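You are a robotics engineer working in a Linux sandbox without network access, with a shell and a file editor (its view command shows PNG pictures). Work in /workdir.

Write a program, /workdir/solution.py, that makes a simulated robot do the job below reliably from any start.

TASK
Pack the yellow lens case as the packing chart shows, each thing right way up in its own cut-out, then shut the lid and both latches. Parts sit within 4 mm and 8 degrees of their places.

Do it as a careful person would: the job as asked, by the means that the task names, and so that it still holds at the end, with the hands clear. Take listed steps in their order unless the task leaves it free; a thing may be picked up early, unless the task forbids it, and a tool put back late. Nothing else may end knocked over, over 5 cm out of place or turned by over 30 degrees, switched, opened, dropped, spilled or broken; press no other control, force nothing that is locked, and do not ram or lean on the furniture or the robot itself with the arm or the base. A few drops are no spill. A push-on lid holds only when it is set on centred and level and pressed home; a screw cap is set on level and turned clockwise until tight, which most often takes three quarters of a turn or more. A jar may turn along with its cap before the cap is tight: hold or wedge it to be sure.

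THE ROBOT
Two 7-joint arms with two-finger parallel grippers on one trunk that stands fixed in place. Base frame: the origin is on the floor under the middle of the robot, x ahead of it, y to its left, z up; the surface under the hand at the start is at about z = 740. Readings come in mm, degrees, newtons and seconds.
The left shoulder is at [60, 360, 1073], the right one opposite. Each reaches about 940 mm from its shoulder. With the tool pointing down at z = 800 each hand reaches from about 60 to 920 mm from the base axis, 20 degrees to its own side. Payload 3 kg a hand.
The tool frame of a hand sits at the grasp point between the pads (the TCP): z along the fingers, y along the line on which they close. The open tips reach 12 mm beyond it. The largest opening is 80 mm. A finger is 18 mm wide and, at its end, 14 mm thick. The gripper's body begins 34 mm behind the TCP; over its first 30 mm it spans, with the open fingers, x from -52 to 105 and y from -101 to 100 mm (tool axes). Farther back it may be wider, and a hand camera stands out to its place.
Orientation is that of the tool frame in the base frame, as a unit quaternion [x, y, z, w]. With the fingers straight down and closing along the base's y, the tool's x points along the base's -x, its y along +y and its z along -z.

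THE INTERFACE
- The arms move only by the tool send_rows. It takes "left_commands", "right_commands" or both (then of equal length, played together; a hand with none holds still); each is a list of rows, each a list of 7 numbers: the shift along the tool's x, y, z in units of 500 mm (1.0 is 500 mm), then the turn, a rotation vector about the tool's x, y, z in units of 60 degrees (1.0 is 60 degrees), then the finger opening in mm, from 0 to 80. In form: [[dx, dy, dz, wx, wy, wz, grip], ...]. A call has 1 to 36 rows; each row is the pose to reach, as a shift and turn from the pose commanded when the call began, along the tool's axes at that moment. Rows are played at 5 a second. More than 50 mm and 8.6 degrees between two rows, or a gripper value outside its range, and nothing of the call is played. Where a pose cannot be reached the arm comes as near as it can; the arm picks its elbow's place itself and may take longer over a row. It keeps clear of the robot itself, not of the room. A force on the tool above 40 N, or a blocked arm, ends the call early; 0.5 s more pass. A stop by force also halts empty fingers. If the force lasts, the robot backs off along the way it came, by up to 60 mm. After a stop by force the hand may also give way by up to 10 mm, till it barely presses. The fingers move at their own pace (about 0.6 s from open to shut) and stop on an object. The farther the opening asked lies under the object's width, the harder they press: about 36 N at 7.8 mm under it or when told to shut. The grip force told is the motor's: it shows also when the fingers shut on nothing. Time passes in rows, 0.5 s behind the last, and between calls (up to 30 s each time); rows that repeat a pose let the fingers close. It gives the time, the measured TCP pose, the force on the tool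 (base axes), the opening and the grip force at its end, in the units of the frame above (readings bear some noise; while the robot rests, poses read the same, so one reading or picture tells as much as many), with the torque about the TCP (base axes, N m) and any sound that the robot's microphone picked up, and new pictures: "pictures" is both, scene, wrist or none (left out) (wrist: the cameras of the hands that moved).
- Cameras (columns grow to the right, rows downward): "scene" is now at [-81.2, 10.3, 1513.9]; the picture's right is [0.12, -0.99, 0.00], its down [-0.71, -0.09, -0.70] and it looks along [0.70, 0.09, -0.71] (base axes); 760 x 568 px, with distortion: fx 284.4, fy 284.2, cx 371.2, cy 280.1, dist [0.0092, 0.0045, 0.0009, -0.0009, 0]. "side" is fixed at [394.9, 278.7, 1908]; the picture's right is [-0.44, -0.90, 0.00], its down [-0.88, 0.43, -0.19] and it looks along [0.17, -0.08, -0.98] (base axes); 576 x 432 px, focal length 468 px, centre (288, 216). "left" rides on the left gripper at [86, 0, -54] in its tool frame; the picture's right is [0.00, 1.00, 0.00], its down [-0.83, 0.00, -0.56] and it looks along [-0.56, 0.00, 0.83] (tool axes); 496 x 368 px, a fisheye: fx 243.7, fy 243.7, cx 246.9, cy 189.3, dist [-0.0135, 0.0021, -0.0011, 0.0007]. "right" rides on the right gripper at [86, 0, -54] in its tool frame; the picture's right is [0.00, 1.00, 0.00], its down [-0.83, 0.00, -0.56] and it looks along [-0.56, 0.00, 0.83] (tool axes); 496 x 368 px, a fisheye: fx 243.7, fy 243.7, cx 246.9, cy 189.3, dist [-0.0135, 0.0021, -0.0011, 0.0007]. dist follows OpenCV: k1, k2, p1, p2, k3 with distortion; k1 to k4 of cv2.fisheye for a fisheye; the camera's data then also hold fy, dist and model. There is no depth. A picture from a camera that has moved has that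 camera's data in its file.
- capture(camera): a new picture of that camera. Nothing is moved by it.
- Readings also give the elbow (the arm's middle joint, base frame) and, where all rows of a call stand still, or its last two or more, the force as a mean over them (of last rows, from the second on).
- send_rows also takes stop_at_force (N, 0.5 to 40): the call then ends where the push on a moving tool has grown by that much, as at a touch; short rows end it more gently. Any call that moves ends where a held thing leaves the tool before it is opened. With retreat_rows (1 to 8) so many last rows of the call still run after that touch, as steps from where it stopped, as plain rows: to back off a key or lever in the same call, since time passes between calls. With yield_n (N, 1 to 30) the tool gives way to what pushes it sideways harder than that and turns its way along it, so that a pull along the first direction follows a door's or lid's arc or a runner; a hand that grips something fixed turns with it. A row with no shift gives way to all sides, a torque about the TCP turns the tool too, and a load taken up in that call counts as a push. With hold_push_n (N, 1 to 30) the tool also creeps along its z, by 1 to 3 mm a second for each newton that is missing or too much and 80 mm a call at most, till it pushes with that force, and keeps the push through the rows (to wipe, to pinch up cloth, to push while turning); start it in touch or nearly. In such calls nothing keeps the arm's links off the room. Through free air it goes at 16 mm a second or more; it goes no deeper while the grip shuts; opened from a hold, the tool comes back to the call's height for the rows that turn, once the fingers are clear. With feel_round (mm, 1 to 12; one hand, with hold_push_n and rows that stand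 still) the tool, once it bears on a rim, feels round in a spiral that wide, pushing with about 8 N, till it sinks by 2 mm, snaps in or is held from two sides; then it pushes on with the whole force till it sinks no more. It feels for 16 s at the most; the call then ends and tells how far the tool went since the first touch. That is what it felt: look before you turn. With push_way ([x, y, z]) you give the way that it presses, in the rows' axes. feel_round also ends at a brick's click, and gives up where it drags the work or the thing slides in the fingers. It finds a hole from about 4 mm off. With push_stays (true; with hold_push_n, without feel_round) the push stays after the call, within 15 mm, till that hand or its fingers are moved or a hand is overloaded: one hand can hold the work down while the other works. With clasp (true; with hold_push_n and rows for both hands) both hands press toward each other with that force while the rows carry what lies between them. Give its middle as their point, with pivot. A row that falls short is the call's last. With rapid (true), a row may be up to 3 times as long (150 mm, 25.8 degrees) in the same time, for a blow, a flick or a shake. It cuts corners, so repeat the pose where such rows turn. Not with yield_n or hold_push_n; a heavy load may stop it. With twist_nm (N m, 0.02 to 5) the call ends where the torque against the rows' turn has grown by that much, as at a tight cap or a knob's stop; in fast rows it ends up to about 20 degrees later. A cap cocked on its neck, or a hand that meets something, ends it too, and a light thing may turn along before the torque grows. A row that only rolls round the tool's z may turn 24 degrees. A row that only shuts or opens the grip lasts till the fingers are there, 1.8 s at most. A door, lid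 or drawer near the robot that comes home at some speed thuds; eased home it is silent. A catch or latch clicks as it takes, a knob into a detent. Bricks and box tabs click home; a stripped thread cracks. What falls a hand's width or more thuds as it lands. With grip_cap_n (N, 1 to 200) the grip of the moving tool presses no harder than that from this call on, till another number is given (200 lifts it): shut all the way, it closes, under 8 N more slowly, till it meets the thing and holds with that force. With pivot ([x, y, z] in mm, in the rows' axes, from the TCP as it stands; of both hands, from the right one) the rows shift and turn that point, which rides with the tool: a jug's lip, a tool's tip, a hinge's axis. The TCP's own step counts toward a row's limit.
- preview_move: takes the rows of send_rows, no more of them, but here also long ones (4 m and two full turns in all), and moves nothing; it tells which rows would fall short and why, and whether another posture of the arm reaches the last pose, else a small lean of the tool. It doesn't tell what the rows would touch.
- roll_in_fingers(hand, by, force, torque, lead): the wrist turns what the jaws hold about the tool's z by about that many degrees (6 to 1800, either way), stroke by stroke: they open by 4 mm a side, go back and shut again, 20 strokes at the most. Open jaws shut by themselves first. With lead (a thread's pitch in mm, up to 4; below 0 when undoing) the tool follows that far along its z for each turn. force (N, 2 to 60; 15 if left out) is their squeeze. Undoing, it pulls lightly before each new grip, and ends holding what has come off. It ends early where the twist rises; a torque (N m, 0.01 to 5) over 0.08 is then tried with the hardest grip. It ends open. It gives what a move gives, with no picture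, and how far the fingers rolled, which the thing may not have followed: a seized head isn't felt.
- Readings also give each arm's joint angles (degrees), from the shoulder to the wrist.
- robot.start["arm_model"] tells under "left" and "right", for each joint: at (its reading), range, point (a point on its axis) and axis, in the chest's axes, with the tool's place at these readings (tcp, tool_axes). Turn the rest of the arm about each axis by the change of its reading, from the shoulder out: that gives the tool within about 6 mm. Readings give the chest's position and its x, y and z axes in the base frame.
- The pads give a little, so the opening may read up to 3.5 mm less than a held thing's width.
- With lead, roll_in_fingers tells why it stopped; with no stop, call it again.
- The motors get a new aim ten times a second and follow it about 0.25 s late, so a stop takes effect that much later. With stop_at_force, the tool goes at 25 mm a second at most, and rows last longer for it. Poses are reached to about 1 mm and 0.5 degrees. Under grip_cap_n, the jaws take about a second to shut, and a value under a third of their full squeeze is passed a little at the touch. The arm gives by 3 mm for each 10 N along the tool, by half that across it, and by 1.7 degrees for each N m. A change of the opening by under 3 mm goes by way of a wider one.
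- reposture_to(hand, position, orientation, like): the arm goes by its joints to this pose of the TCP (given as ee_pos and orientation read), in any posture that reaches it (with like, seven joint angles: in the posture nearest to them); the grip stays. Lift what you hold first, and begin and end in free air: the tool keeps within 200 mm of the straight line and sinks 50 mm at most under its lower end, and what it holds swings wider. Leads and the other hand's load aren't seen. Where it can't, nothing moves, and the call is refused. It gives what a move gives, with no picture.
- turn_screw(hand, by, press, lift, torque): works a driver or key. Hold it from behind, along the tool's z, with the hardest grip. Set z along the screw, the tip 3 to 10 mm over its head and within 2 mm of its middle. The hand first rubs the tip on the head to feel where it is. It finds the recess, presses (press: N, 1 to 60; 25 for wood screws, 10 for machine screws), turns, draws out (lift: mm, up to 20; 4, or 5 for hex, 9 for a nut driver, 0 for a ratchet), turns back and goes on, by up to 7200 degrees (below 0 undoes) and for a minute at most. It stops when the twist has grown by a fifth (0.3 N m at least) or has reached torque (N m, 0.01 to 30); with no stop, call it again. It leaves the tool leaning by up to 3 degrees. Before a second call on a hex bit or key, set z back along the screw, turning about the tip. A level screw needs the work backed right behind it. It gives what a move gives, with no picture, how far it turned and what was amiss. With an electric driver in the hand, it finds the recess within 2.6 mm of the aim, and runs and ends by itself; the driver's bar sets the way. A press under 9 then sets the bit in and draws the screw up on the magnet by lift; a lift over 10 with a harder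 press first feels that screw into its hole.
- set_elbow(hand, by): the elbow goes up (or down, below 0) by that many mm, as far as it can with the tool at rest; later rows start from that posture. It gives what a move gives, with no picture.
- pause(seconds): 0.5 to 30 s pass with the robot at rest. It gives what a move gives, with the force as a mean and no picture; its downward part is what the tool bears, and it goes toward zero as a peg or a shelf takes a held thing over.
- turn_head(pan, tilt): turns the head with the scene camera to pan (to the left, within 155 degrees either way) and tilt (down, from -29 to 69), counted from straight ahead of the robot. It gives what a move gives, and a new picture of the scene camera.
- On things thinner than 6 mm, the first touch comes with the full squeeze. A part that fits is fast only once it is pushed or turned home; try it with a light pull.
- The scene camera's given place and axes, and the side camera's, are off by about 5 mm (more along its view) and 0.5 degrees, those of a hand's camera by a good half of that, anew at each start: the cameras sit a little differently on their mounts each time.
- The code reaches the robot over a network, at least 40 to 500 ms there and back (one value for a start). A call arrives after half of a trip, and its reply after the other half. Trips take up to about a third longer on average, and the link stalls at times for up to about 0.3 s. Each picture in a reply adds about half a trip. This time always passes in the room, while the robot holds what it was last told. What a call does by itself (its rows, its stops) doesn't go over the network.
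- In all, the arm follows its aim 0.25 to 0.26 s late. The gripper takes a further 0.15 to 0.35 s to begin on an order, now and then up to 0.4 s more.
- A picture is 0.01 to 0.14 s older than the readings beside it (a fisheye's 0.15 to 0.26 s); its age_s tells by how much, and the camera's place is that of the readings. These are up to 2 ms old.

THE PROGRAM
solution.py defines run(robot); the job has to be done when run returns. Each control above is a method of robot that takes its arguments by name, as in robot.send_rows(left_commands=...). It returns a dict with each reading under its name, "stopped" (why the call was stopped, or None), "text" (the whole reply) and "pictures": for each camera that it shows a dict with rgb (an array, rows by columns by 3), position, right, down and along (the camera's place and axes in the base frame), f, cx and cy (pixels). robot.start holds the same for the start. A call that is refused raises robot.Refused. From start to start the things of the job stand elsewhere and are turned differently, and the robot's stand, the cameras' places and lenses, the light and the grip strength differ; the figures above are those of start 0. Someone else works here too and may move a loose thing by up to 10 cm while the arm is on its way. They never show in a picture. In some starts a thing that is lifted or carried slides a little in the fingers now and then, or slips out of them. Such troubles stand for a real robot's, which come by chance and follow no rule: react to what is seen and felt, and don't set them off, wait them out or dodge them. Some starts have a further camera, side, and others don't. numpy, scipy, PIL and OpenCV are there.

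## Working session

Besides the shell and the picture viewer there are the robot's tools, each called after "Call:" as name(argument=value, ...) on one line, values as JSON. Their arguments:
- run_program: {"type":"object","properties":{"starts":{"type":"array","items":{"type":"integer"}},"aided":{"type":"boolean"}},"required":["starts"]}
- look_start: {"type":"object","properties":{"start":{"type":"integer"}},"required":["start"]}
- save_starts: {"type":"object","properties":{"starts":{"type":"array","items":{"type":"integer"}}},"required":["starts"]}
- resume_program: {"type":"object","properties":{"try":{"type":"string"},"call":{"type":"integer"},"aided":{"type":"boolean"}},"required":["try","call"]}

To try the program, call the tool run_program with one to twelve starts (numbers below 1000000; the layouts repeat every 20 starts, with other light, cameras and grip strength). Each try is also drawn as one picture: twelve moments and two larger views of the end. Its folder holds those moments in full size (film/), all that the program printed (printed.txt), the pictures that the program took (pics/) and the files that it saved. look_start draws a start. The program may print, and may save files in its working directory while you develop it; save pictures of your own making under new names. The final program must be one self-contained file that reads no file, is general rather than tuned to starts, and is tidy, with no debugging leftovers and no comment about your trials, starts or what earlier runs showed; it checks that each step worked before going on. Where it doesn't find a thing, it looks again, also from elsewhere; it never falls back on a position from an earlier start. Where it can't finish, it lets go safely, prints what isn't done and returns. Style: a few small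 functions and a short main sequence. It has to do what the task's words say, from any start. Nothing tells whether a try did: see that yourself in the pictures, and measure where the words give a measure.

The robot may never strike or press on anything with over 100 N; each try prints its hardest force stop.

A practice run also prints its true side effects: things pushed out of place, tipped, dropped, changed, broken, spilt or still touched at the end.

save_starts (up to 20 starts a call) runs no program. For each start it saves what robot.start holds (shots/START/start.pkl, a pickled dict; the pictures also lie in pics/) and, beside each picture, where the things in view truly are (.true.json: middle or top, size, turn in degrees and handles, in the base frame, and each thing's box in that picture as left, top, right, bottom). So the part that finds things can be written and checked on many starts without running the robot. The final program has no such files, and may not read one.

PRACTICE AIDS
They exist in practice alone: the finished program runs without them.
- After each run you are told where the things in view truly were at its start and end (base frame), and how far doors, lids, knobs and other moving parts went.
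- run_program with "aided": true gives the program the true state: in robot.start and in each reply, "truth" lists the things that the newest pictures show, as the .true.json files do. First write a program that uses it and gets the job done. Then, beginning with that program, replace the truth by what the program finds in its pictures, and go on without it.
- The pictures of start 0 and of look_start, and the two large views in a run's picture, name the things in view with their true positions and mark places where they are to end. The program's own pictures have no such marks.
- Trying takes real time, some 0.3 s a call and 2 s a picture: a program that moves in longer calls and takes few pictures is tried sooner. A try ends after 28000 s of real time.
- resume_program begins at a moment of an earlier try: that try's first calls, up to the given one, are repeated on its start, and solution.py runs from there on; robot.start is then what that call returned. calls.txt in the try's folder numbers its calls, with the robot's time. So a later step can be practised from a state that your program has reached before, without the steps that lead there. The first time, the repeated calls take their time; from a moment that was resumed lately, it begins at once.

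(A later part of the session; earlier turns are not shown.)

```bash
cd /workdir; cat src/5_scene.py src/7_plan.py
```

```text
# ------------------------------------------------------------------------------------- scene

TABLE_HEIGHT, TABLE_LOW, TABLE_HIGH = 740, (-215, -600, -100), (490, 600, 0)
LEANING = [frame(turn=turn) for turn in ((0, 45, 0), (0, 135, 0), (45, 0, 0), (135, 0, 0))]


@dataclass(eq=False)
class Thing:
    """A row of the chart and what is known of that thing."""
    name: str
    shape: Shape
    colour: int
    floor: tuple
    turn: float
    hold: float
    pose: np.ndarray = None
    packed: bool = False
    setbacks: int = 0

    def lose(self):
        self.pose, self.packed = None, False


class Scene:
    """Where the table, the case, the chart's board and the things were last seen."""

    def __init__(self):
        self.table = self.case = self.board = None
        self.lid, self.latched, self.holder = LID_OPEN, set(), []
        self.things = [Thing(*row) for row in CHART]

    def seat(self, thing):
        return self.case @ frame(thing.floor + Z * thing.shape.size[2] / 2, Z * thing.turn)

    def loose(self):
        return [thing for thing in self.things if not thing.packed]

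    def missing(self):
        return [thing for thing in self.loose() if thing.pose is None]

    def lid_solids(self):
        lid = self.case @ lid_frame(self.lid)
        return [block(lid, (-95, -140, RIM), (95, 140, LID_TOP)), block(lid, (-116, -30, 74), (-95, 30, 86))]

    def latch_solids(self):
        return [block(self.case @ latch_frame(side, 0 if side in self.latched else LATCH_OPEN), (-6, -18, -8), (8, 18, 62))
                for side in LATCH_PIVOTS]

    def thing_solids(self, but=None, margin=0):
        poses = [(t, self.seat(t) if t.packed else t.pose) for t in self.things if t is not but]
        return [solid for thing, pose in poses if pose is not None for solid in thing.shape.solids(pose, margin)]

    def solids(self, but=None):
        """All that stands on the table."""
        board = [] if self.board is None else [block(self.board, (-150, -212, -150), (162, 212, 1))]
        return [block(self.case, (-95, -140, 0), (95, 140, FOAM)), block(self.case, (95, -112, 52), (107, 112, 72)),
                *self.lid_solids(), *self.latch_solids(), *board, *self.thing_solids(but)]

    def obstacles(self, but=None):
        """The same with the case's rim, the table and the walls beside and behind it."""
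        rim = [block(self.case, low, high) for low, high in (
            ((-95, -140, 0), (-89, 140, RIM)), ((89, -140, 0), (95, 140, RIM)),
            ((-95, -140, 0), (95, -134, RIM)), ((-95, 134, 0), (95, 140, RIM)))]
        room = [block(self.table, (-400, -900, -100), TABLE_HIGH), block(self.table, (-600, 605, 0), (900, 900, 900)),
                block(self.table, (505, -900, 0), (900, 900, 900))]
        return Solids(self.solids(but) + rim + room + self.holder)

    def height(self, pose):
        return pose[2, 3] - self.case[2, 3]

    def at_height(self, pose, height):
        return shifted(pose, Z * (height - self.height(pose)))

    def find_case(self, views):
        """Searches for the open case, near its last place if it has one. Tells whether it was found."""
        spots = grid((300, -400, TABLE_HEIGHT), (900, 400), 20) if self.case is None else self.case[:3, 3] + grid(
            (-120, -120, 0), (120, 120), 15)
        pose, quality = search(CASE, scattered(UPRIGHT, spots, range(-40, 41, 10)), views, step=16, tries=3)
        if quality > 0.35:
            self.case = pose
        return quality > 0.35

    def follow_case(self, views, extra=()):
        """Refits the open case, which slides easily. Tells whether it was seen."""
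        solids = [*self.thing_solids(margin=3), *self.lid_solids(), *extra]
        pose, quality = follow(CASE, self.case, views, solids, (5, 5, 1e-3, 1e-3, 1e-3, 2), reaches=(5, 2, 1))
        note("case", quality, (pose - self.case)[:3, 3], turn_of(pose))
        if quality > 0.5 and (distance(pose, self.case) > 1.5 or abs(yaw_of(pose) - yaw_of(self.case)) > 0.7):
            self.case = pose
        return quality > 0.5

    def find_board(self, views):
        poses = scattered(BOARD_REST, apply(self.table, grid((150, -450, 0), (450, 450), 15)), range(-20, 21, 10))
        pose, quality = search(BOARD, poses, views, self.solids(), step=12)
        self.board = pose if quality > 0.3 else None

    def is_seated(self, thing, views):
        seat = self.seat(thing)
        pose, quality = follow(thing.shape, seat, views, self.solids(thing), (2, 2, 6, 2, 2, 3), reaches=(6, 3, 1))
        note("seated", thing.name, quality, (pose - seat)[:3, 3], turn_of(inverse(seat) @ pose))
        return quality > 0.45 and distance(pose, seat) < 7 and angle_between(pose, seat) < 7

    def candidates(self, thing, views, spots, faces, step):
        """The thing with its middle at those spots where its colour shows, with each face's turn and each yaw."""
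        solids, poses = self.solids(thing), []
        spots = spots[sum(view.votes(thing.colour, spots, solids) for view in views) > 0]
        spots = spots[Solids(solids).gaps(spots[:, None]).min(0) > (thing.shape.size[1] / 2 - 6 if len(faces) == 1 else -12)]
        for face in faces:
            poses += [scattered(face, spots, range(0, 360 if abs(face[2, 2]) < 0.9 else 1 if thing.shape.round else 180, step))]
        return np.random.default_rng(0).permutation(np.vstack(poses))[:60000]

    def find_resting(self, thing, views, face, near=None):
        """Searches the table, or just near a pose, for a thing with that face's turn. Gives its pose and the quality."""
        spots = apply(self.table, grid((*TABLE_LOW[:2], thing.shape.resting(face)[2, 3]), TABLE_HIGH, 8))
        if near is not None:
            spots = spots[np.linalg.norm(spots[:, :2] - near[:2, 3], axis=1) < 40]
        flips = [UPRIGHT] if abs(face[2, 2]) > 0.9 or thing.shape.lettering is not None else [UPRIGHT, UPSIDE_DOWN]
        return search(thing.shape, self.candidates(thing, views, spots, [face], 15), views, self.solids(thing), flips=flips)

    def find_standing(self, views):
        """Searches for the missing things as they stand upright, twice as they hide one another."""
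        for thing in 2 * sorted(self.missing(), key=lambda t: (t.colour == DARK, -t.shape.size[1])):
            if thing.pose is None:
                pose, quality = self.find_resting(thing, views, UPRIGHT)
                note("find", thing.name, quality, None if pose is None else (pose - self.case)[:3, 3])
                thing.pose = pose if quality > 0.45 else None

    def find_anyhow(self, thing, views, near=None):
        """Searches for a thing that may lie any way up on the table, or lean on something, or lie on the case."""
        shape, solids, faces = thing.shape, self.solids(thing), 3 if thing.shape.round else 4
        found = [self.find_resting(thing, views, face, near) for face in FACES[:faces]]
        pose, quality = max(found, key=lambda pair: pair[1])
        if quality < 0.75:
            around, reach = (self.case, np.array([150, 190])) if near is None else (near, np.array([24, 24]))
            spots = np.vstack([grid((*(around[:2, 3] - reach), self.case[2, 3] + up), around[:2, 3] + reach, 12) for up in range(18, 130, 14)])
            poses = self.candidates(thing, views, spots, FACES[:faces] + LEANING[:2 * faces - 4], 30)
            found.append(search(shape, poses, views, solids, ANY_WAY, tries=6, flips=[UPRIGHT, UPSIDE_DOWN]))
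            found += [] if near is None else [follow(shape, near, views, solids, ANY_WAY)]
            pose, quality = max([(pose, quality + 0.05), *found], key=lambda pair: pair[1])
        note("anyhow", thing.name, quality, None if pose is None else (pose - self.case)[:3, 3], None if pose is None else pose[:3, 2], np.round([f[1] for f in found], 2).tolist())
        thing.pose = read_top(shape, pose, views, solids) if quality > 0.45 else None

    def follow_things(self, view):
        """Refits the loose things that show well, and forgets the places that they have left."""
        for thing in [t for t in self.loose() if t.pose is not None]:
            solids = self.solids(thing)
            (score,), (seen,) = likeness(thing.shape, thing.pose[None], [view], solids)
            if seen > 0.12:
                pose, quality = follow(thing.shape, thing.pose, [view], solids)
                note("follow", thing.name, score, seen, quality, (pose - thing.pose)[:3, 3])
                thing.pose = pose if quality > 0.55 else thing.pose if score > 0.55 else None


# ---------------------------------------------------------------------------------- planning

HOVER = 112


@dataclass
class Way:
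    """The tool's poses from a thing's place up into free air, and the fingers' opening there."""
    cost: float
    keys: list
    opening: float


@dataclass
class Plan:
    cost: float
    arm: Arm
    load: Load
    pick: Way
    place: Way


def grasps(thing):
    """Ways to hold a thing, as (cost, width, the tool's pose in the thing's frame), plainest first.
    After a setback the order is stirred, so that the same grasp is not tried again and again."""
    shape, upright, found = thing.shape, thing.pose[2, 2] > 0.9, {}
    body, stir = Solids(shape.solids(UPRIGHT)), np.random.default_rng(thing.setbacks)
    sides = [UPRIGHT, frame(turn=Z * 90), FLAT][:1 if shape.round else 2 if upright else 3]
    tilts = (0, 10, -10, 20, -20, 30, -30, 45, 60) if upright else (0, 30, 45, -45, 60, -60, 75, 90, 120, 135, 150, 180)
    for side in sides:
        along, across, height = np.abs(side[:3, :3].T) @ shape.size
        hold = height - 3 if side is FLAT else thing.hold
        middle = max(14, min(hold, height / 2 + 8))
        levels = (hold, middle) if upright else (middle, hold - 3, height - middle, 12)
        reach = 0 if shape.round else max(along / 2 - 10, 0 if upright else 17 - along / 2)
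        for tilt, level, shift in itertools.product(tilts if across < 72 else (), levels, reach * np.array([0, -0.5, 0.5, -1, 1])):
            grasp = side @ tool((shift, 0, level - height / 2), 0, tilt)
            if body.gaps(apply(grasp, PALM[:, :3])[None], PALM[:, 3]).min() > 0:
                cost = (abs(tilt) / 5 + abs(level - levels[0]) / 2 + abs(shift) / 2) / (1 if upright else 4)
                cost += (side is not UPRIGHT) * across / 6 + stir.uniform(0, min(12, 5 * thing.setbacks))
                found[id(side), tilt, level, shift] = cost, across, grasp
    return sorted(found.values(), key=lambda option: option[0])


def best_way(scene, arm, load, poses, costs, openings, solids):
    """The best of these poses for the tool to take or leave the load at, with a free way up from it."""
    best, points = None, load.points()
    easy, joints, _ = arm.posture(poses)
    strain = np.abs(joints[:, 6] + 20) / 50 + np.abs(joints[:, 4]) / 30 + np.maximum(22 - joints[:, 5], 0) / 4
    poses, costs = poses[easy], (costs + strain)[easy]
    for extra, opening in enumerate(openings if easy.any() else ()):
        gaps = solids.gaps(*arm.balls(poses, opening)).min(0)
        totals = costs + 3 * extra + 8 / (1 + np.maximum(gaps, 0) / 2)
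        options = [(totals[k] + abs(slide) / 8, k, slide) for k in np.flatnonzero(gaps > 0.5) for slide in (0, 45, -45)]
        for cost, k, slide in sorted(options)[:30]:
            if best and cost >= best.cost:
                break
            keys = [poses[k], shifted(poses[k], 3 * Z + slide * np.cross(poses[k, :3, 1], Z))][:2 if slide else 1]
            keys.append(shifted(keys[-1], Z * (scene.case[2, 3] + HOVER - apply(keys[-1], points)[:, 2].min())))
            path = arm.line(keys, 12)
            load_gaps = np.maximum(solids.gaps(apply(path, points)), -5)
            if (arm.posture(path)[0].all() and solids.gaps(*arm.balls(path, opening)).min() > 0.5
                    and (load_gaps > np.minimum(load_gaps[:, :1] - 0.5, 2)).all()):
                best = Way(cost, keys, opening)
    return best


def way_down(scene, arm, load, goals, solids):
    """Where to let go of the load: at one of the goals, or as little above as the fingers allow."""
    poses = (np.array(goals)[:, None] @ load.thing.shape.spins @ inverse(load.held)).reshape(-1, 4, 4)
    poses = poses[poses[:, 2, 2] < 0.1]
    drops = np.repeat((0, 4, 9, 13) if scene.height(goals[0]) > 50 else (0,), len(poses))
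    poses = np.resize(poses, (len(drops), 4, 4))
    poses[:, 2, 3] += drops
    return best_way(scene, arm, load, poses, drops / 2, [min(80, load.width + 6)], solids) if len(poses) else None


def plan_move(scene, arms, thing, goals, limit=60, like=None):
    """The best arm and grasp to take the thing from where it is to one of the goals, if possible one like a given pose.
    Where room is short, the hand may come in a little askew."""
    best, solids = None, scene.obstacles(thing)
    for cost, width, grasp in grasps(thing):
        poses = thing.pose @ thing.shape.spins @ grasp
        poses = poses[(np.abs(poses[:, 2, 1]) < 0.6) & (poses[:, 2, 2] < -0.3)]
        costs = np.concatenate([6 * (1 + poses[:, 2, 2]) + 30 * np.abs(poses[:, 2, 1]) + extra for extra in (0, 10, 10)])
        poses = np.vstack([poses @ frame(turn=X * askew) for askew in (0, 8, -8)])
        costs += 0 if like is None else 3 * (np.abs(poses - like)[:, :3, :3].max((1, 2)) > 0.12)
        load = Load(thing, inverse(grasp), width)
        for arm in arms:
            across = max(0, -arm.sign * (thing.pose - scene.table)[1, 3])
            base = cost + across / 15
            if not len(poses) or across > 250 or base >= limit:
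                continue
            pick = best_way(scene, arm, load, poses, costs, [min(80, width + 22), min(80, width + 10)], solids)
            place = pick and base + pick.cost < limit and way_down(scene, arm, load, goals, solids)
            if place and base + pick.cost + place.cost < limit:
                limit = base + pick.cost + place.cost
                best = Plan(limit, arm, load, pick, place)
    return best


def free_places(scene, arms, thing, face, goals, near):
    """A few free places on the table, with that face's turn, from which the thing can go straight to one of the goals."""
    spots = apply(scene.table, grid((-140, -400, 0), (60, 400), 40))
    room = Solids(scene.solids(thing)).gaps((spots + 55 * Z)[:, None] + np.array([0 * Z, -30 * Z])).min(0)
    costs = np.linalg.norm(spots - (near + scene.case)[:3, 3] / 2, axis=1) / 4 - np.minimum(room, 130)
    yaws = range(0, 360 if face is not UPRIGHT else 1 if thing.shape.round else 180, 45)
    places, stood = [], thing.pose
    for spot in spots[np.argsort(costs)[:12]]:
        for pose in scattered(thing.shape.resting(face), [spot], yaws):
            thing.pose = pose
            places += [pose] if plan_move(scene, arms, thing, goals, 25 if face is UPRIGHT else 45) else []
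        if len(places) >= 6:
            break
    thing.pose = stood
    return places


def plan_drag(scene, arms, thing):
    """An arm and the tool's poses at both ends of a stroke that draws a hemmed-in thing by its top into the open."""
    solids, points = scene.obstacles(thing), apply(thing.pose, thing.shape.surface)
    strokes = np.vstack([spokes(16) * length for length in (50, 90, 130)])
    ends = apply(inverse(scene.table), thing.pose[:3, 3] + strokes)
    room = Solids(scene.solids(thing)).gaps((thing.pose[:3, 3] + strokes)[:, None] + np.array([0 * Z, 60 * Z])).min(0)
    merits = np.where((ends[:, 0] > -150) & (np.abs(ends[:, 1]) < 500), np.minimum(room, 120) - np.linalg.norm(strokes, axis=1) / 8, -99)
    for stroke in strokes[np.argsort(-merits)[:16]]:
        gaps = solids.gaps(points + np.linspace(0, 1, 10)[:, None, None] * stroke)
        for arm, tilt, yaw in itertools.product(arms if (gaps > np.minimum(gaps[:, :1] - 1, 3)).all() else (), (0, -20, 20), range(0, 360, 15)):
            start = tool((*thing.pose[:2, 3], points[:, 2].max()), yaw, tilt) @ frame(-12 * Z)
            keys = [scene.at_height(start, HOVER + 30), start, shifted(start, stroke), scene.at_height(shifted(start, stroke), HOVER + 30)]
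            if arm.posture(np.array(keys))[0].all() and solids.gaps(*arm.balls(arm.line(keys, 15), 0)).min() > 1:
                return arm, keys
    return None, None


def route(scene, arm, goal, solids):
    """Key poses of a free way to the goal: straight, over the top or round the front."""
    def via(pose, height, front):
        raised = scene.at_height(pose, max(height, scene.height(pose)))
        return raised, shifted(raised, X * min(0, front - (pose - scene.case)[0, 3]))

    def fault(keys):
        path = arm.line(keys, 25)
        gaps = solids.gaps(*arm.balls(path, arm.reading("grip_width")))
        if arm.load:
            gaps = np.minimum(gaps, solids.gaps(apply(path, arm.load.points())))
        ends, least = gaps[:, [0, -1]].min(1) - 2, gaps.min(1)
        return ((np.minimum(ends, 23) - least).clip(0).max() + 10 * (np.minimum(ends, 2) - least).clip(0).max()
                + (~arm.posture(path)[0]).sum() / 2)

    ways = [[arm.aim, *via(arm.aim, height, front), *via(goal, height, front)[::-1], goal]
            for height in (0, 230, 340) for front in (1e3, 0, -110)]
    ways = [[key for key, last in zip(keys, [None] + keys) if last is None or not np.allclose(key, last)] for keys in ways]
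    keys = min(ways, key=lambda keys: 30 * fault(keys) + len(arm.line(keys, 25, 90)) + 3 * len(keys))
    if fault(keys) > 20:
        raise Trouble(f"no free way for the {arm.side} arm")
    return keys[1:] or [goal]
```

```bash
cd /workdir; cat src/8_steps.py
```

```text
# ----------------------------------------------------------------------------------- looking

# Tool poses of the left hand for pictures, as (place, yaw, tilt) in the case's frame; the right one's are mirrored.
CASE_VIEWS = (((-40, 20, 200), 0, 10), ((-40, 30, 190), -110, 25), ((-50, 0, 200), 45, -5))
TABLE_VIEWS = ((((-20, 320, 310), 0, 15), ((160, 220, 320), -120, 0)),
               (((-90, 60, 260), 0, 25), ((110, 400, 320), -60, 20)),
               (((260, 130, 330), -90, 15), ((-110, 330, 220), 30, 20)))
FRONT_VIEW = ((-130, 0, 200), 0, 0)


class Job:
    """The robot's two arms at work in the scene."""

    def __init__(self, robot):
        self.robot, self.scene = robot, Scene()
        self.arms = [Arm(robot, "left"), Arm(robot, "right")]
        self.busy = set(self.arms)

    def other(self, arm):
        return self.arms[arm is self.arms[0]]

    def handiest(self):
        return sorted(self.arms, key=lambda arm: arm not in self.busy)

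    def nearest(self, pose):
        return self.arms[int((pose - self.scene.table)[1, 3] < 0)]

    def park(self, arm):
        if arm in self.busy:
            rest = tool((arm.shoulder[0] + 360, self.scene.table[1, 3] + arm.sign * 420, self.scene.table[2, 3] + 330))
            arm.swing(route(self.scene, arm, rest, self.scene.obstacles()))
            self.busy.discard(arm)

    def travel(self, arm, goal):
        if not self.scene.holder:
            self.park(self.other(arm))
        self.busy.add(arm)
        arm.swing(route(self.scene, arm, goal, self.scene.obstacles()))

    def look_from(self, arm, poses):
        """A picture from the first of these poses that is free and in reach, as a list of one or none."""
        poses = np.array(poses)
        poses = poses[arm.posture(poses)[0] & (self.scene.obstacles().gaps(*arm.balls(poses, 80)).min(0) > 8)]
        if not len(poses):
            return []
        self.travel(arm, poses[0])
        return [arm.look()]

    def tour(self, arm, stops):
        """Pictures from these stops, or from as near to them as the arm comes."""
        views = []
        for (x, y, z), yaw, tilt in stops:
            pose = self.scene.case @ tool((x, arm.sign * y, z), arm.sign * yaw, tilt)
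            outward = unit((pose[:3, 3] - arm.shoulder) * (1, 1, 0))
            views += self.look_from(arm, [shifted(pose, outward * by + Z * up) for up in (0, 80)
                                          for by in sorted(range(-200, 201, 20), key=abs)])
        return views

    def look_round(self, pose, distances):
        """Pictures of a spot from several sides."""
        arm, views = self.nearest(pose), []
        for yaw in (70, 0, -70, -140):
            views += self.look_from(arm, [tool(pose[:3, 3], arm.sign * (yaw + turn), tilt) @ frame(-Z * back) for back in distances
                                          for turn in (0, 25, -25) for tilt in (0, -15, 15, -30, 30)])
        return views


def find_case(job):
    """Finds the case roughly, then from close by, which also corrects the hand cameras' mounts. Gives the pictures."""
    scene = job.scene
    views = [View(picture, np.zeros(6)) for picture in job.robot.start["pictures"].values()]
    pans = [0, 25, -25]
    while not scene.find_case(views):
        if not pans:
            raise Trouble("the case is not to be seen")
        views = [View(job.robot.turn_head(pan=pans.pop(0), tilt=50)["pictures"]["scene"], np.zeros(6))]
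    scene.table = scene.case
    for arm in job.arms:
        arm.move(scene.at_height(arm.aim, max(340, scene.height(arm.aim))))
    for _ in range(3):
        views = [view for arm in job.handiest() for view in job.tour(arm, CASE_VIEWS)]
        for arm in job.arms:
            arm.mount[:] = 0
        scene.find_case(views)
        pose, quality = follow(CASE, scene.case, views, slack=(10, 10, 0.2, 1e-3, 1e-3, 5), reaches=(8, 4, 2, 1, 1), calibrate=True)
        note("case", quality, pose[:3, 3], turn_of(pose), [arm.mount for arm in job.arms])
        if quality > 0.6:
            scene.table = scene.case = pose
            return views
    raise Trouble("the case does not show clearly")


def check_case(job):
    """Looks at the open case from close by and finds it anew if it has been moved. Gives the pictures."""
    views = job.tour(job.handiest()[0], CASE_VIEWS)
    if not job.scene.follow_case(views) and not (job.scene.find_case(views) and job.scene.follow_case(views)):
        raise Trouble("the case does not show clearly")
    return views


def survey(job, views):
    """Looks over the table, from more and more places, till the chart and all things are found."""
    scene = job.scene
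    for stops in TABLE_VIEWS:
        views += [view for arm in job.handiest() for view in job.tour(arm, stops)]
        if scene.board is None:
            scene.find_board(views)
        scene.find_standing(views)
        if not scene.missing() and scene.board is not None:
            return


def examine(job, thing):
    """Finds out from close by just how a thing lies, which may be in its cut-out. Gives the pictures."""
    scene, seat = job.scene, job.scene.seat(thing)
    views = job.look_round(thing.pose, (140, 200, 280))
    if distance(thing.pose, seat) < 30 and scene.is_seated(thing, views):
        thing.pose = read_top(thing.shape, seat, views, scene.solids(thing))
        thing.packed = angle_between(thing.pose, seat) < 45
    else:
        scene.find_anyhow(thing, views, thing.pose)
    return views


def locate(job):
    """Looks for the things that have been moved or have fallen: near the hand and on the case, then all over the table."""
    scene = job.scene
    views = job.look_round(scene.at_height(job.handiest()[0].aim, FOAM), (210, 280, 150)) + check_case(job)
    for stops in ((), *TABLE_VIEWS):
        views += [view for arm in job.handiest() for view in job.tour(arm, stops)]
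        for thing in scene.missing():
            if scene.is_seated(thing, views):
                thing.pose = scene.seat(thing)
            else:
                scene.find_anyhow(thing, views)
            if thing.pose is not None:
                views += examine(job, thing)
        if not scene.missing():
            return
    raise Trouble("not found: " + ", ".join(thing.name for thing in scene.missing()))


# ----------------------------------------------------------------------------------- packing

def close_in(scene, arm, thing, path):
    """Follows the path toward a thing and makes sure that it is still there."""
    touched = arm.send(path, stop_at_force=4)
    pose, quality = follow(thing.shape, thing.pose, [arm.look()], scene.solids(thing), (4, 4, 1e-3, 1e-3, 1e-3, 5), reaches=(4, 2, 1))
    note("near", thing.name, quality, (pose - thing.pose)[:3, 3], bool(touched))
    if touched or quality < 0.25 or distance(pose, thing.pose) > 5:
        thing.lose()
        raise Trouble(f"the {thing.name} is not where it was")
    thing.pose = pose


def take(job, thing, plan, goals):
    """Grips the thing and lifts it. Gives the way down that suits the grasp."""
    scene, arm = job.scene, plan.arm
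    job.travel(arm, plan.pick.keys[-1])
    scene.follow_things(arm.look())
    plan = not scene.missing() and plan_move(scene, [arm], thing, goals, plan.cost + 15, plan.pick.keys[0])
    if not plan:
        raise Trouble(f"things have moved near the {thing.name}")
    keys, grasp = plan.pick.keys, inverse(thing.pose) @ plan.pick.keys[0]
    if angle_between(arm.aim, keys[-1]) > 8 or distance(arm.aim, keys[-1]) > 8:
        job.travel(arm, keys[-1])
    arm.opening, arm.retreat = plan.pick.opening, keys[1:]
    path = arm.line([arm.aim, *keys[::-1]], 4, 2)[1:]
    close_in(scene, arm, thing, path[:-10])
    close_in(scene, arm, thing, thing.pose @ grasp @ inverse(keys[0]) @ path[-10:])
    arm.settle(thing.pose @ grasp, 1.5)
    width = arm.grip(0, grip_cap_n=30)
    note("width", width, plan.load.width)
    pose, thing.pose = thing.pose, None
    if not -7 < width - plan.load.width < 3:
        raise Trouble(f"the fingers did not close on the {thing.name}")
    arm.load = plan.load
    arm.load.held[[0, 2], 3] = (inverse(arm.pose()) @ pose)[[0, 2], 3]
    arm.move(*keys[1:], step=20)
    arm.retreat = []
    return plan.place


def check_load(scene, arm):
    """Looks at the held thing, which may have slid along the pads or turned on them, and at the case."""
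    load, view, hand = arm.load, arm.look(), arm.pose()
    if not arm.holds():
        raise Trouble(f"the {load.thing.name} has slipped out")
    shape, pose = load.thing.shape, hand @ load.held
    sunk = follow(shape, pose, [view], (), (0.5, 0.5, 8, 0.5, 0.5, 0.5), axes=np.eye(3))
    turned = follow(shape, pose, [view], (), (8, 0.5, 8, 1, 15, 1), axes=hand[:3, :3])
    seen, quality = turned if sunk[1] < min(0.55, turned[1] - 0.15) else sunk
    note("held", load.thing.name, quality, (seen - pose)[:3, 3], turn_of(seen @ inverse(pose)), sunk[1], turned[1])
    if quality > 0.4 and (distance(seen, pose) > 2.5 or angle_between(seen, pose) > 2.5):
        load.held = inverse(hand) @ seen
    scene.follow_case([view], shape.solids(hand @ load.held, 2))


def lower(scene, arm, way, places):
    """Lowers the held thing into its cut-out or onto one of the places. Gives its pose there."""
    load, keys, brim = arm.load, way.keys, 0 if places else FOAM

    def foot(pose):
        return apply(pose, load.points())[:, 2].min() - scene.case[2, 3]

    arm.feel(*keys[-2:0:-1], shifted(keys[0], Z * (brim + 14 - foot(keys[0]))))
    enough = 6 if places else min(foot(keys[0]) + 3, FOAM - 2)
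    check_load(scene, arm)
    goals = np.array(places or [scene.seat(load.thing)])[:, None] @ load.thing.shape.spins @ inverse(load.held)
    goal = min(goals.reshape(-1, 4, 4), key=lambda pose: distance(pose, arm.aim) + angle_between(pose, arm.aim))
    above = shifted(goal, Z * (brim + 4 - foot(goal)))
    arm.move(above)
    arm.settle(above)
    arm.feel(shifted(arm.aim, (goal - above)[:3, 3] - Z), force=4)
    note("in", foot(arm.pose()), foot(goal), enough, bool(arm.reply["stopped"]))
    if not places and arm.holds() and foot(arm.pose()) > enough:
        arm.send([arm.aim] * 2, hold_push_n=6, feel_round=4, push_way=(-arm.aim[2, :3]).tolist())
        note("felt", foot(arm.pose()), (arm.pose() - goal)[:2, 3])
    if not arm.holds() or foot(arm.pose()) > enough:
        raise Trouble(f"the {load.thing.name} did not come to rest in its place")
    return goal @ load.held


def put(job, arm, way, places=None):
    """Carries the held thing to its cut-out or to one of the places, lets go of it there and checks how it stands."""
    scene, thing = job.scene, arm.load.thing
    job.travel(arm, way.keys[-1])
    arm.retreat = way.keys[-1:]
    pose = lower(scene, arm, way, places)
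    arm.grip(way.opening)
    arm.load = None
    arm.move(*[shifted(arm.aim, (key - way.keys[0])[:3, 3]) for key in way.keys[1:]], step=20)
    arm.retreat = []
    view = arm.look()
    if places:
        pose, quality = follow(thing.shape, pose, [view], scene.solids(thing))
        note("stands", quality)
        thing.pose = pose if quality > 0.55 else None
    else:
        scene.follow_case([view], thing.shape.solids(pose, 3))
        thing.packed = scene.is_seated(thing, [view])


def carry(job, thing, plan, places=None):
    note("plan", thing.name, plan, bool(places))
    try:
        put(job, plan.arm, take(job, thing, plan, places or [job.scene.seat(thing)]), places)
    except Trouble:
        thing.setbacks += 1
        raise


def deliver(job, arm):
    """Goes on with a thing that is still in the hand: into its cut-out if that may yet work, else onto the table."""
    scene, load = job.scene, arm.load
    thing, solids = load.thing, scene.obstacles()
    thing.setbacks += 1
    check_load(scene, arm)
    way = thing.setbacks % 3 and way_down(scene, arm, load, [scene.seat(thing)], solids)
    if way:
        return put(job, arm, way)
    places = free_places(scene, job.arms, thing, UPRIGHT, [scene.seat(thing)], arm.aim)
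    way = places and way_down(scene, arm, load, places, solids)
    return put(job, arm, way, places) if way else set_down(scene, arm)


def set_down(scene, arm):
    """Lowers the held thing onto whatever is under it and lets go."""
    start = arm.aim
    arm.feel(scene.at_height(start, 0))
    arm.grip(min(80, arm.load.width + 12))
    arm.load = None
    arm.move(start, step=20)


def fetch_from_behind_lid(job, thing, places):
    """One hand holds the lid ajar while the other one brings the thing out. Tells whether there is a way."""
    scene, first = job.scene, job.nearest(thing.pose)
    for (angle, limit), worker in itertools.product(((40, 15), (26, 20), (14, 60)), (first, job.other(first))):
        holder, poses = arc(job, [job.other(worker)], tab_at, range(LID_OPEN, angle - 1, -2), HOLDING_TILTS)
        if holder:
            scene.lid, scene.holder = angle, holder.solids(poses[-1])
            plan = plan_move(scene, [worker], thing, places, limit)
            scene.lid, scene.holder = LID_OPEN, []
            if plan:
                break
    else:
        return False
    pinch(job, holder, poses[0], TAB_WIDTH)
    try:
        lead(holder, poses)
        scene.lid, scene.holder = angle, holder.solids(poses[-1])
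        carry(job, thing, plan, places)
    finally:
        back_off(worker)
        job.park(worker)
        scene.lid, scene.holder = LID_OPEN, []
        lead(holder, poses[np.argmin([distance(pose, holder.aim) for pose in poses])::-1])
        let_go(holder, 80)
    return True


def drag_clear(job, thing):
    """Presses lightly on a thing that is too hemmed in to be gripped, and draws it out. Tells whether there is a way."""
    arm, keys = plan_drag(job.scene, [job.nearest(thing.pose), job.other(job.nearest(thing.pose))], thing)
    if arm:
        note("drag", thing.name, (keys[2] - keys[1])[:3, 3])
        job.travel(arm, keys[0])
        arm.grip(0)
        arm.retreat, thing.pose = keys[:1], None
        if arm.feel(shifted(keys[1], -5 * Z), force=2):
            arm.send(arm.line([arm.aim, shifted(arm.aim, (keys[2] - keys[1])[:3, 3])], 5)[1:], hold_push_n=4)
        arm.move(job.scene.at_height(arm.aim, HOVER + 30), step=20)
        arm.retreat = []
    return bool(arm)


def restand(job, thing):
    """Brings a thing to a free place, upright or else on the way to that. Tells whether there is a way."""
    scene, places = job.scene, [job.scene.seat(thing)]
    for face in (UPRIGHT, ON_EDGE)[:1 if thing.pose[2, 2] > 0.9 else 2]:
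        places = places and free_places(scene, job.arms, thing, face, places, thing.pose)
        plan = places and plan_move(scene, job.arms, thing, places)
        if plan:
            carry(job, thing, plan, places)
        if plan or places and (thing.pose - scene.case)[0, 3] > 50 and fetch_from_behind_lid(job, thing, places):
            return True
    return False


def pack_next(job):
    """Packs the first thing that can go straight in; else brings one to a place from which it can.
    Whatever has fallen onto the case comes first."""
    scene = job.scene
    in_the_way = [thing for thing in scene.loose() if scene.height(thing.pose) > 50]
    for things in (in_the_way, sorted(scene.loose(), key=lambda thing: thing.setbacks // 3)):
        for limit, thing in itertools.product((25, 40), things):
            plan = plan_move(scene, job.arms, thing, [scene.seat(thing)], limit)
            if plan:
                return carry(job, thing, plan)
        if any(restand(job, thing) for thing in things):
            return None
    if not any(drag_clear(job, thing) for thing in things):
        for thing in things:
            thing.lose()
            thing.setbacks += 1
        raise Trouble("no way to take: " + ", ".join(thing.name for thing in things))


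def pack(job):
    """Takes the next step in packing. Tells whether all things have been seen in their cut-outs."""
    scene = job.scene
    carriers = [arm for arm in job.arms if arm.load]
    if carriers:
        deliver(job, carriers[0])
    elif scene.missing():
        locate(job)
    elif scene.loose():
        pack_next(job)
    else:
        views = check_case(job)
        for thing in scene.things:
            if not scene.is_seated(thing, views):
                thing.lose()
        return not scene.loose()
    return False


# --------------------------------------------------------------------------- lid and latches

# The tool's tilts at the two ends of an arc, best first.
CLOSING_TILTS = ((-20, 0), (-20, 10), (-10, 10), (-30, 0), (-30, -10), (-40, -10))
HOLDING_TILTS = ((-20, -30), (-20, -20), (-30, -30), (-20, -10), *CLOSING_TILTS)
LATCH_TILTS = ((-20, -10), (-10, -10), (-10, -4))
TAB_WIDTH, LATCH_WIDTH = 60, 32


def tab_at(angle):
    return apply(lid_frame(angle), TAB)


def arc(job, arms, spot, angles, tilts):
    """An arm and its poses for leading a spot, given in the case's frame for each angle, along its arc."""
    for ends, arm in itertools.product(tilts, arms):
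        poses = np.array([job.scene.case @ tool(spot(angle), 0, tilt) for angle, tilt in zip(angles, np.linspace(*ends, len(angles)))])
        if arm.posture(np.array([*poses, poses[0] @ frame(-40 * Z), poses[-1] @ frame(-40 * Z)]))[0].all():
            return arm, poses
    return None, None


def pinch(job, arm, pose, width):
    """Takes a part of the case lightly between the pads, on which it can then turn."""
    if arm is None:
        raise Trouble("the case is out of reach")
    job.travel(arm, pose @ frame(-40 * Z))
    arm.grip(min(80, width + 24))
    arm.retreat = [arm.aim]
    if arm.feel(pose):
        raise Trouble("the hand touched the case")
    arm.settle(pose, 1.2)
    if abs(arm.grip(0, grip_cap_n=15) - width) > 5:
        raise Trouble("the fingers missed")


def lead(arm, poses):
    """Follows an arc from wherever the aim stands at its first pose."""
    stop = arm.send([shifted(pose, (arm.aim - poses[0])[:3, 3]) for pose in [*poses[1:], poses[-1]]])
    arm.retreat = [arm.aim @ frame(-40 * Z)]
    note("lead", stop, arm.reading("ft_force"), arm.reading("grip_width"))
    if stop:
        raise Trouble(f"the {arm.side} arm stopped: {stop}")


def let_go(arm, opening):
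    arm.grip(opening)
    arm.move(*arm.retreat, step=15)
    arm.retreat = []


def check_front(job):
    """Looks at the case's front, and notes whether the lid is down and which latches are up."""
    scene, middle = job.scene, frame(Z * LID_TOP / 2)
    views = job.tour(job.handiest()[0], [FRONT_VIEW])
    pose, quality = follow(SHUT_CASE, scene.case @ middle, views, slack=(10, 10, 1e-3, 1e-3, 1e-3, 5))
    note("shut", quality, (pose - scene.case)[:3, 3], turn_of(pose))
    return quality > 0.4


def shut_lid(job):
    """Leads the lid down by its tab. Tells whether it is seen shut."""
    scene = job.scene
    arm, poses = arc(job, job.handiest(), tab_at, [*range(LID_OPEN, 5, -2), *range(5, -1, -1)], CLOSING_TILTS)
    pinch(job, arm, poses[0], TAB_WIDTH)
    lead(arm, poses)
    scene.lid = 0
    let_go(arm, 80)
    check_front(job)
    return True


def shut_latch(job):
    """Leads an open latch up till it takes. Tells whether both are seen shut."""
    scene = job.scene
    side = min(set(LATCH_PIVOTS) - scene.latched)
    arm, poses = arc(job, job.handiest(), lambda angle: apply(latch_frame(side, angle), np.array([-6, 0, 52])),
                     range(LATCH_OPEN, 1, -4), LATCH_TILTS)
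    arm.heard = ""
    pinch(job, arm, poses[0], LATCH_WIDTH)
    lead(arm, poses)
    let_go(arm, 44)
    note("latch", side, arm.side, "click" in arm.heard)
    scene.latched.add(side)
    check_front(job)
    return len(scene.latched) == 2


# -------------------------------------------------------------------------------------- main

def back_off(arm):
    """Ends a step that went wrong: draws the hand back, with the thing in it if it still has one."""
    if arm.load and not arm.holds():
        arm.load = None
    if arm.opening == 0 and not arm.load:
        arm.grip(min(80, arm.reading("grip_width") + 12))
    if arm.retreat:
        arm.send(arm.line([arm.aim, *arm.retreat], 15)[1:])
    arm.retreat = []


def repeat(job, step, setbacks):
    """Repeats a step till it tells that its work is done, and puts up with so many setbacks."""
    for _ in range(100):
        try:
            if step(job):
                return
        except (Trouble, job.robot.Refused) as trouble:
            for arm in job.arms:
                back_off(arm)
            setbacks -= 1
            if setbacks < 0:
                raise
            print(f"Trying again: {trouble}.")
    raise Trouble("too many steps")


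def clear_hands(job):
    for arm in job.handiest():
        if arm.load:
            set_down(job.scene, arm)
        job.park(arm)
    return True


def run(robot):
    job = Job(robot)
    try:
        survey(job, find_case(job))
        repeat(job, pack, 20)
        repeat(job, shut_lid, 2)
        repeat(job, shut_latch, 4)
    except (Trouble, robot.Refused) as trouble:
        print(f"Not done: {trouble}.")
    repeat(job, clear_hands, 2)
```

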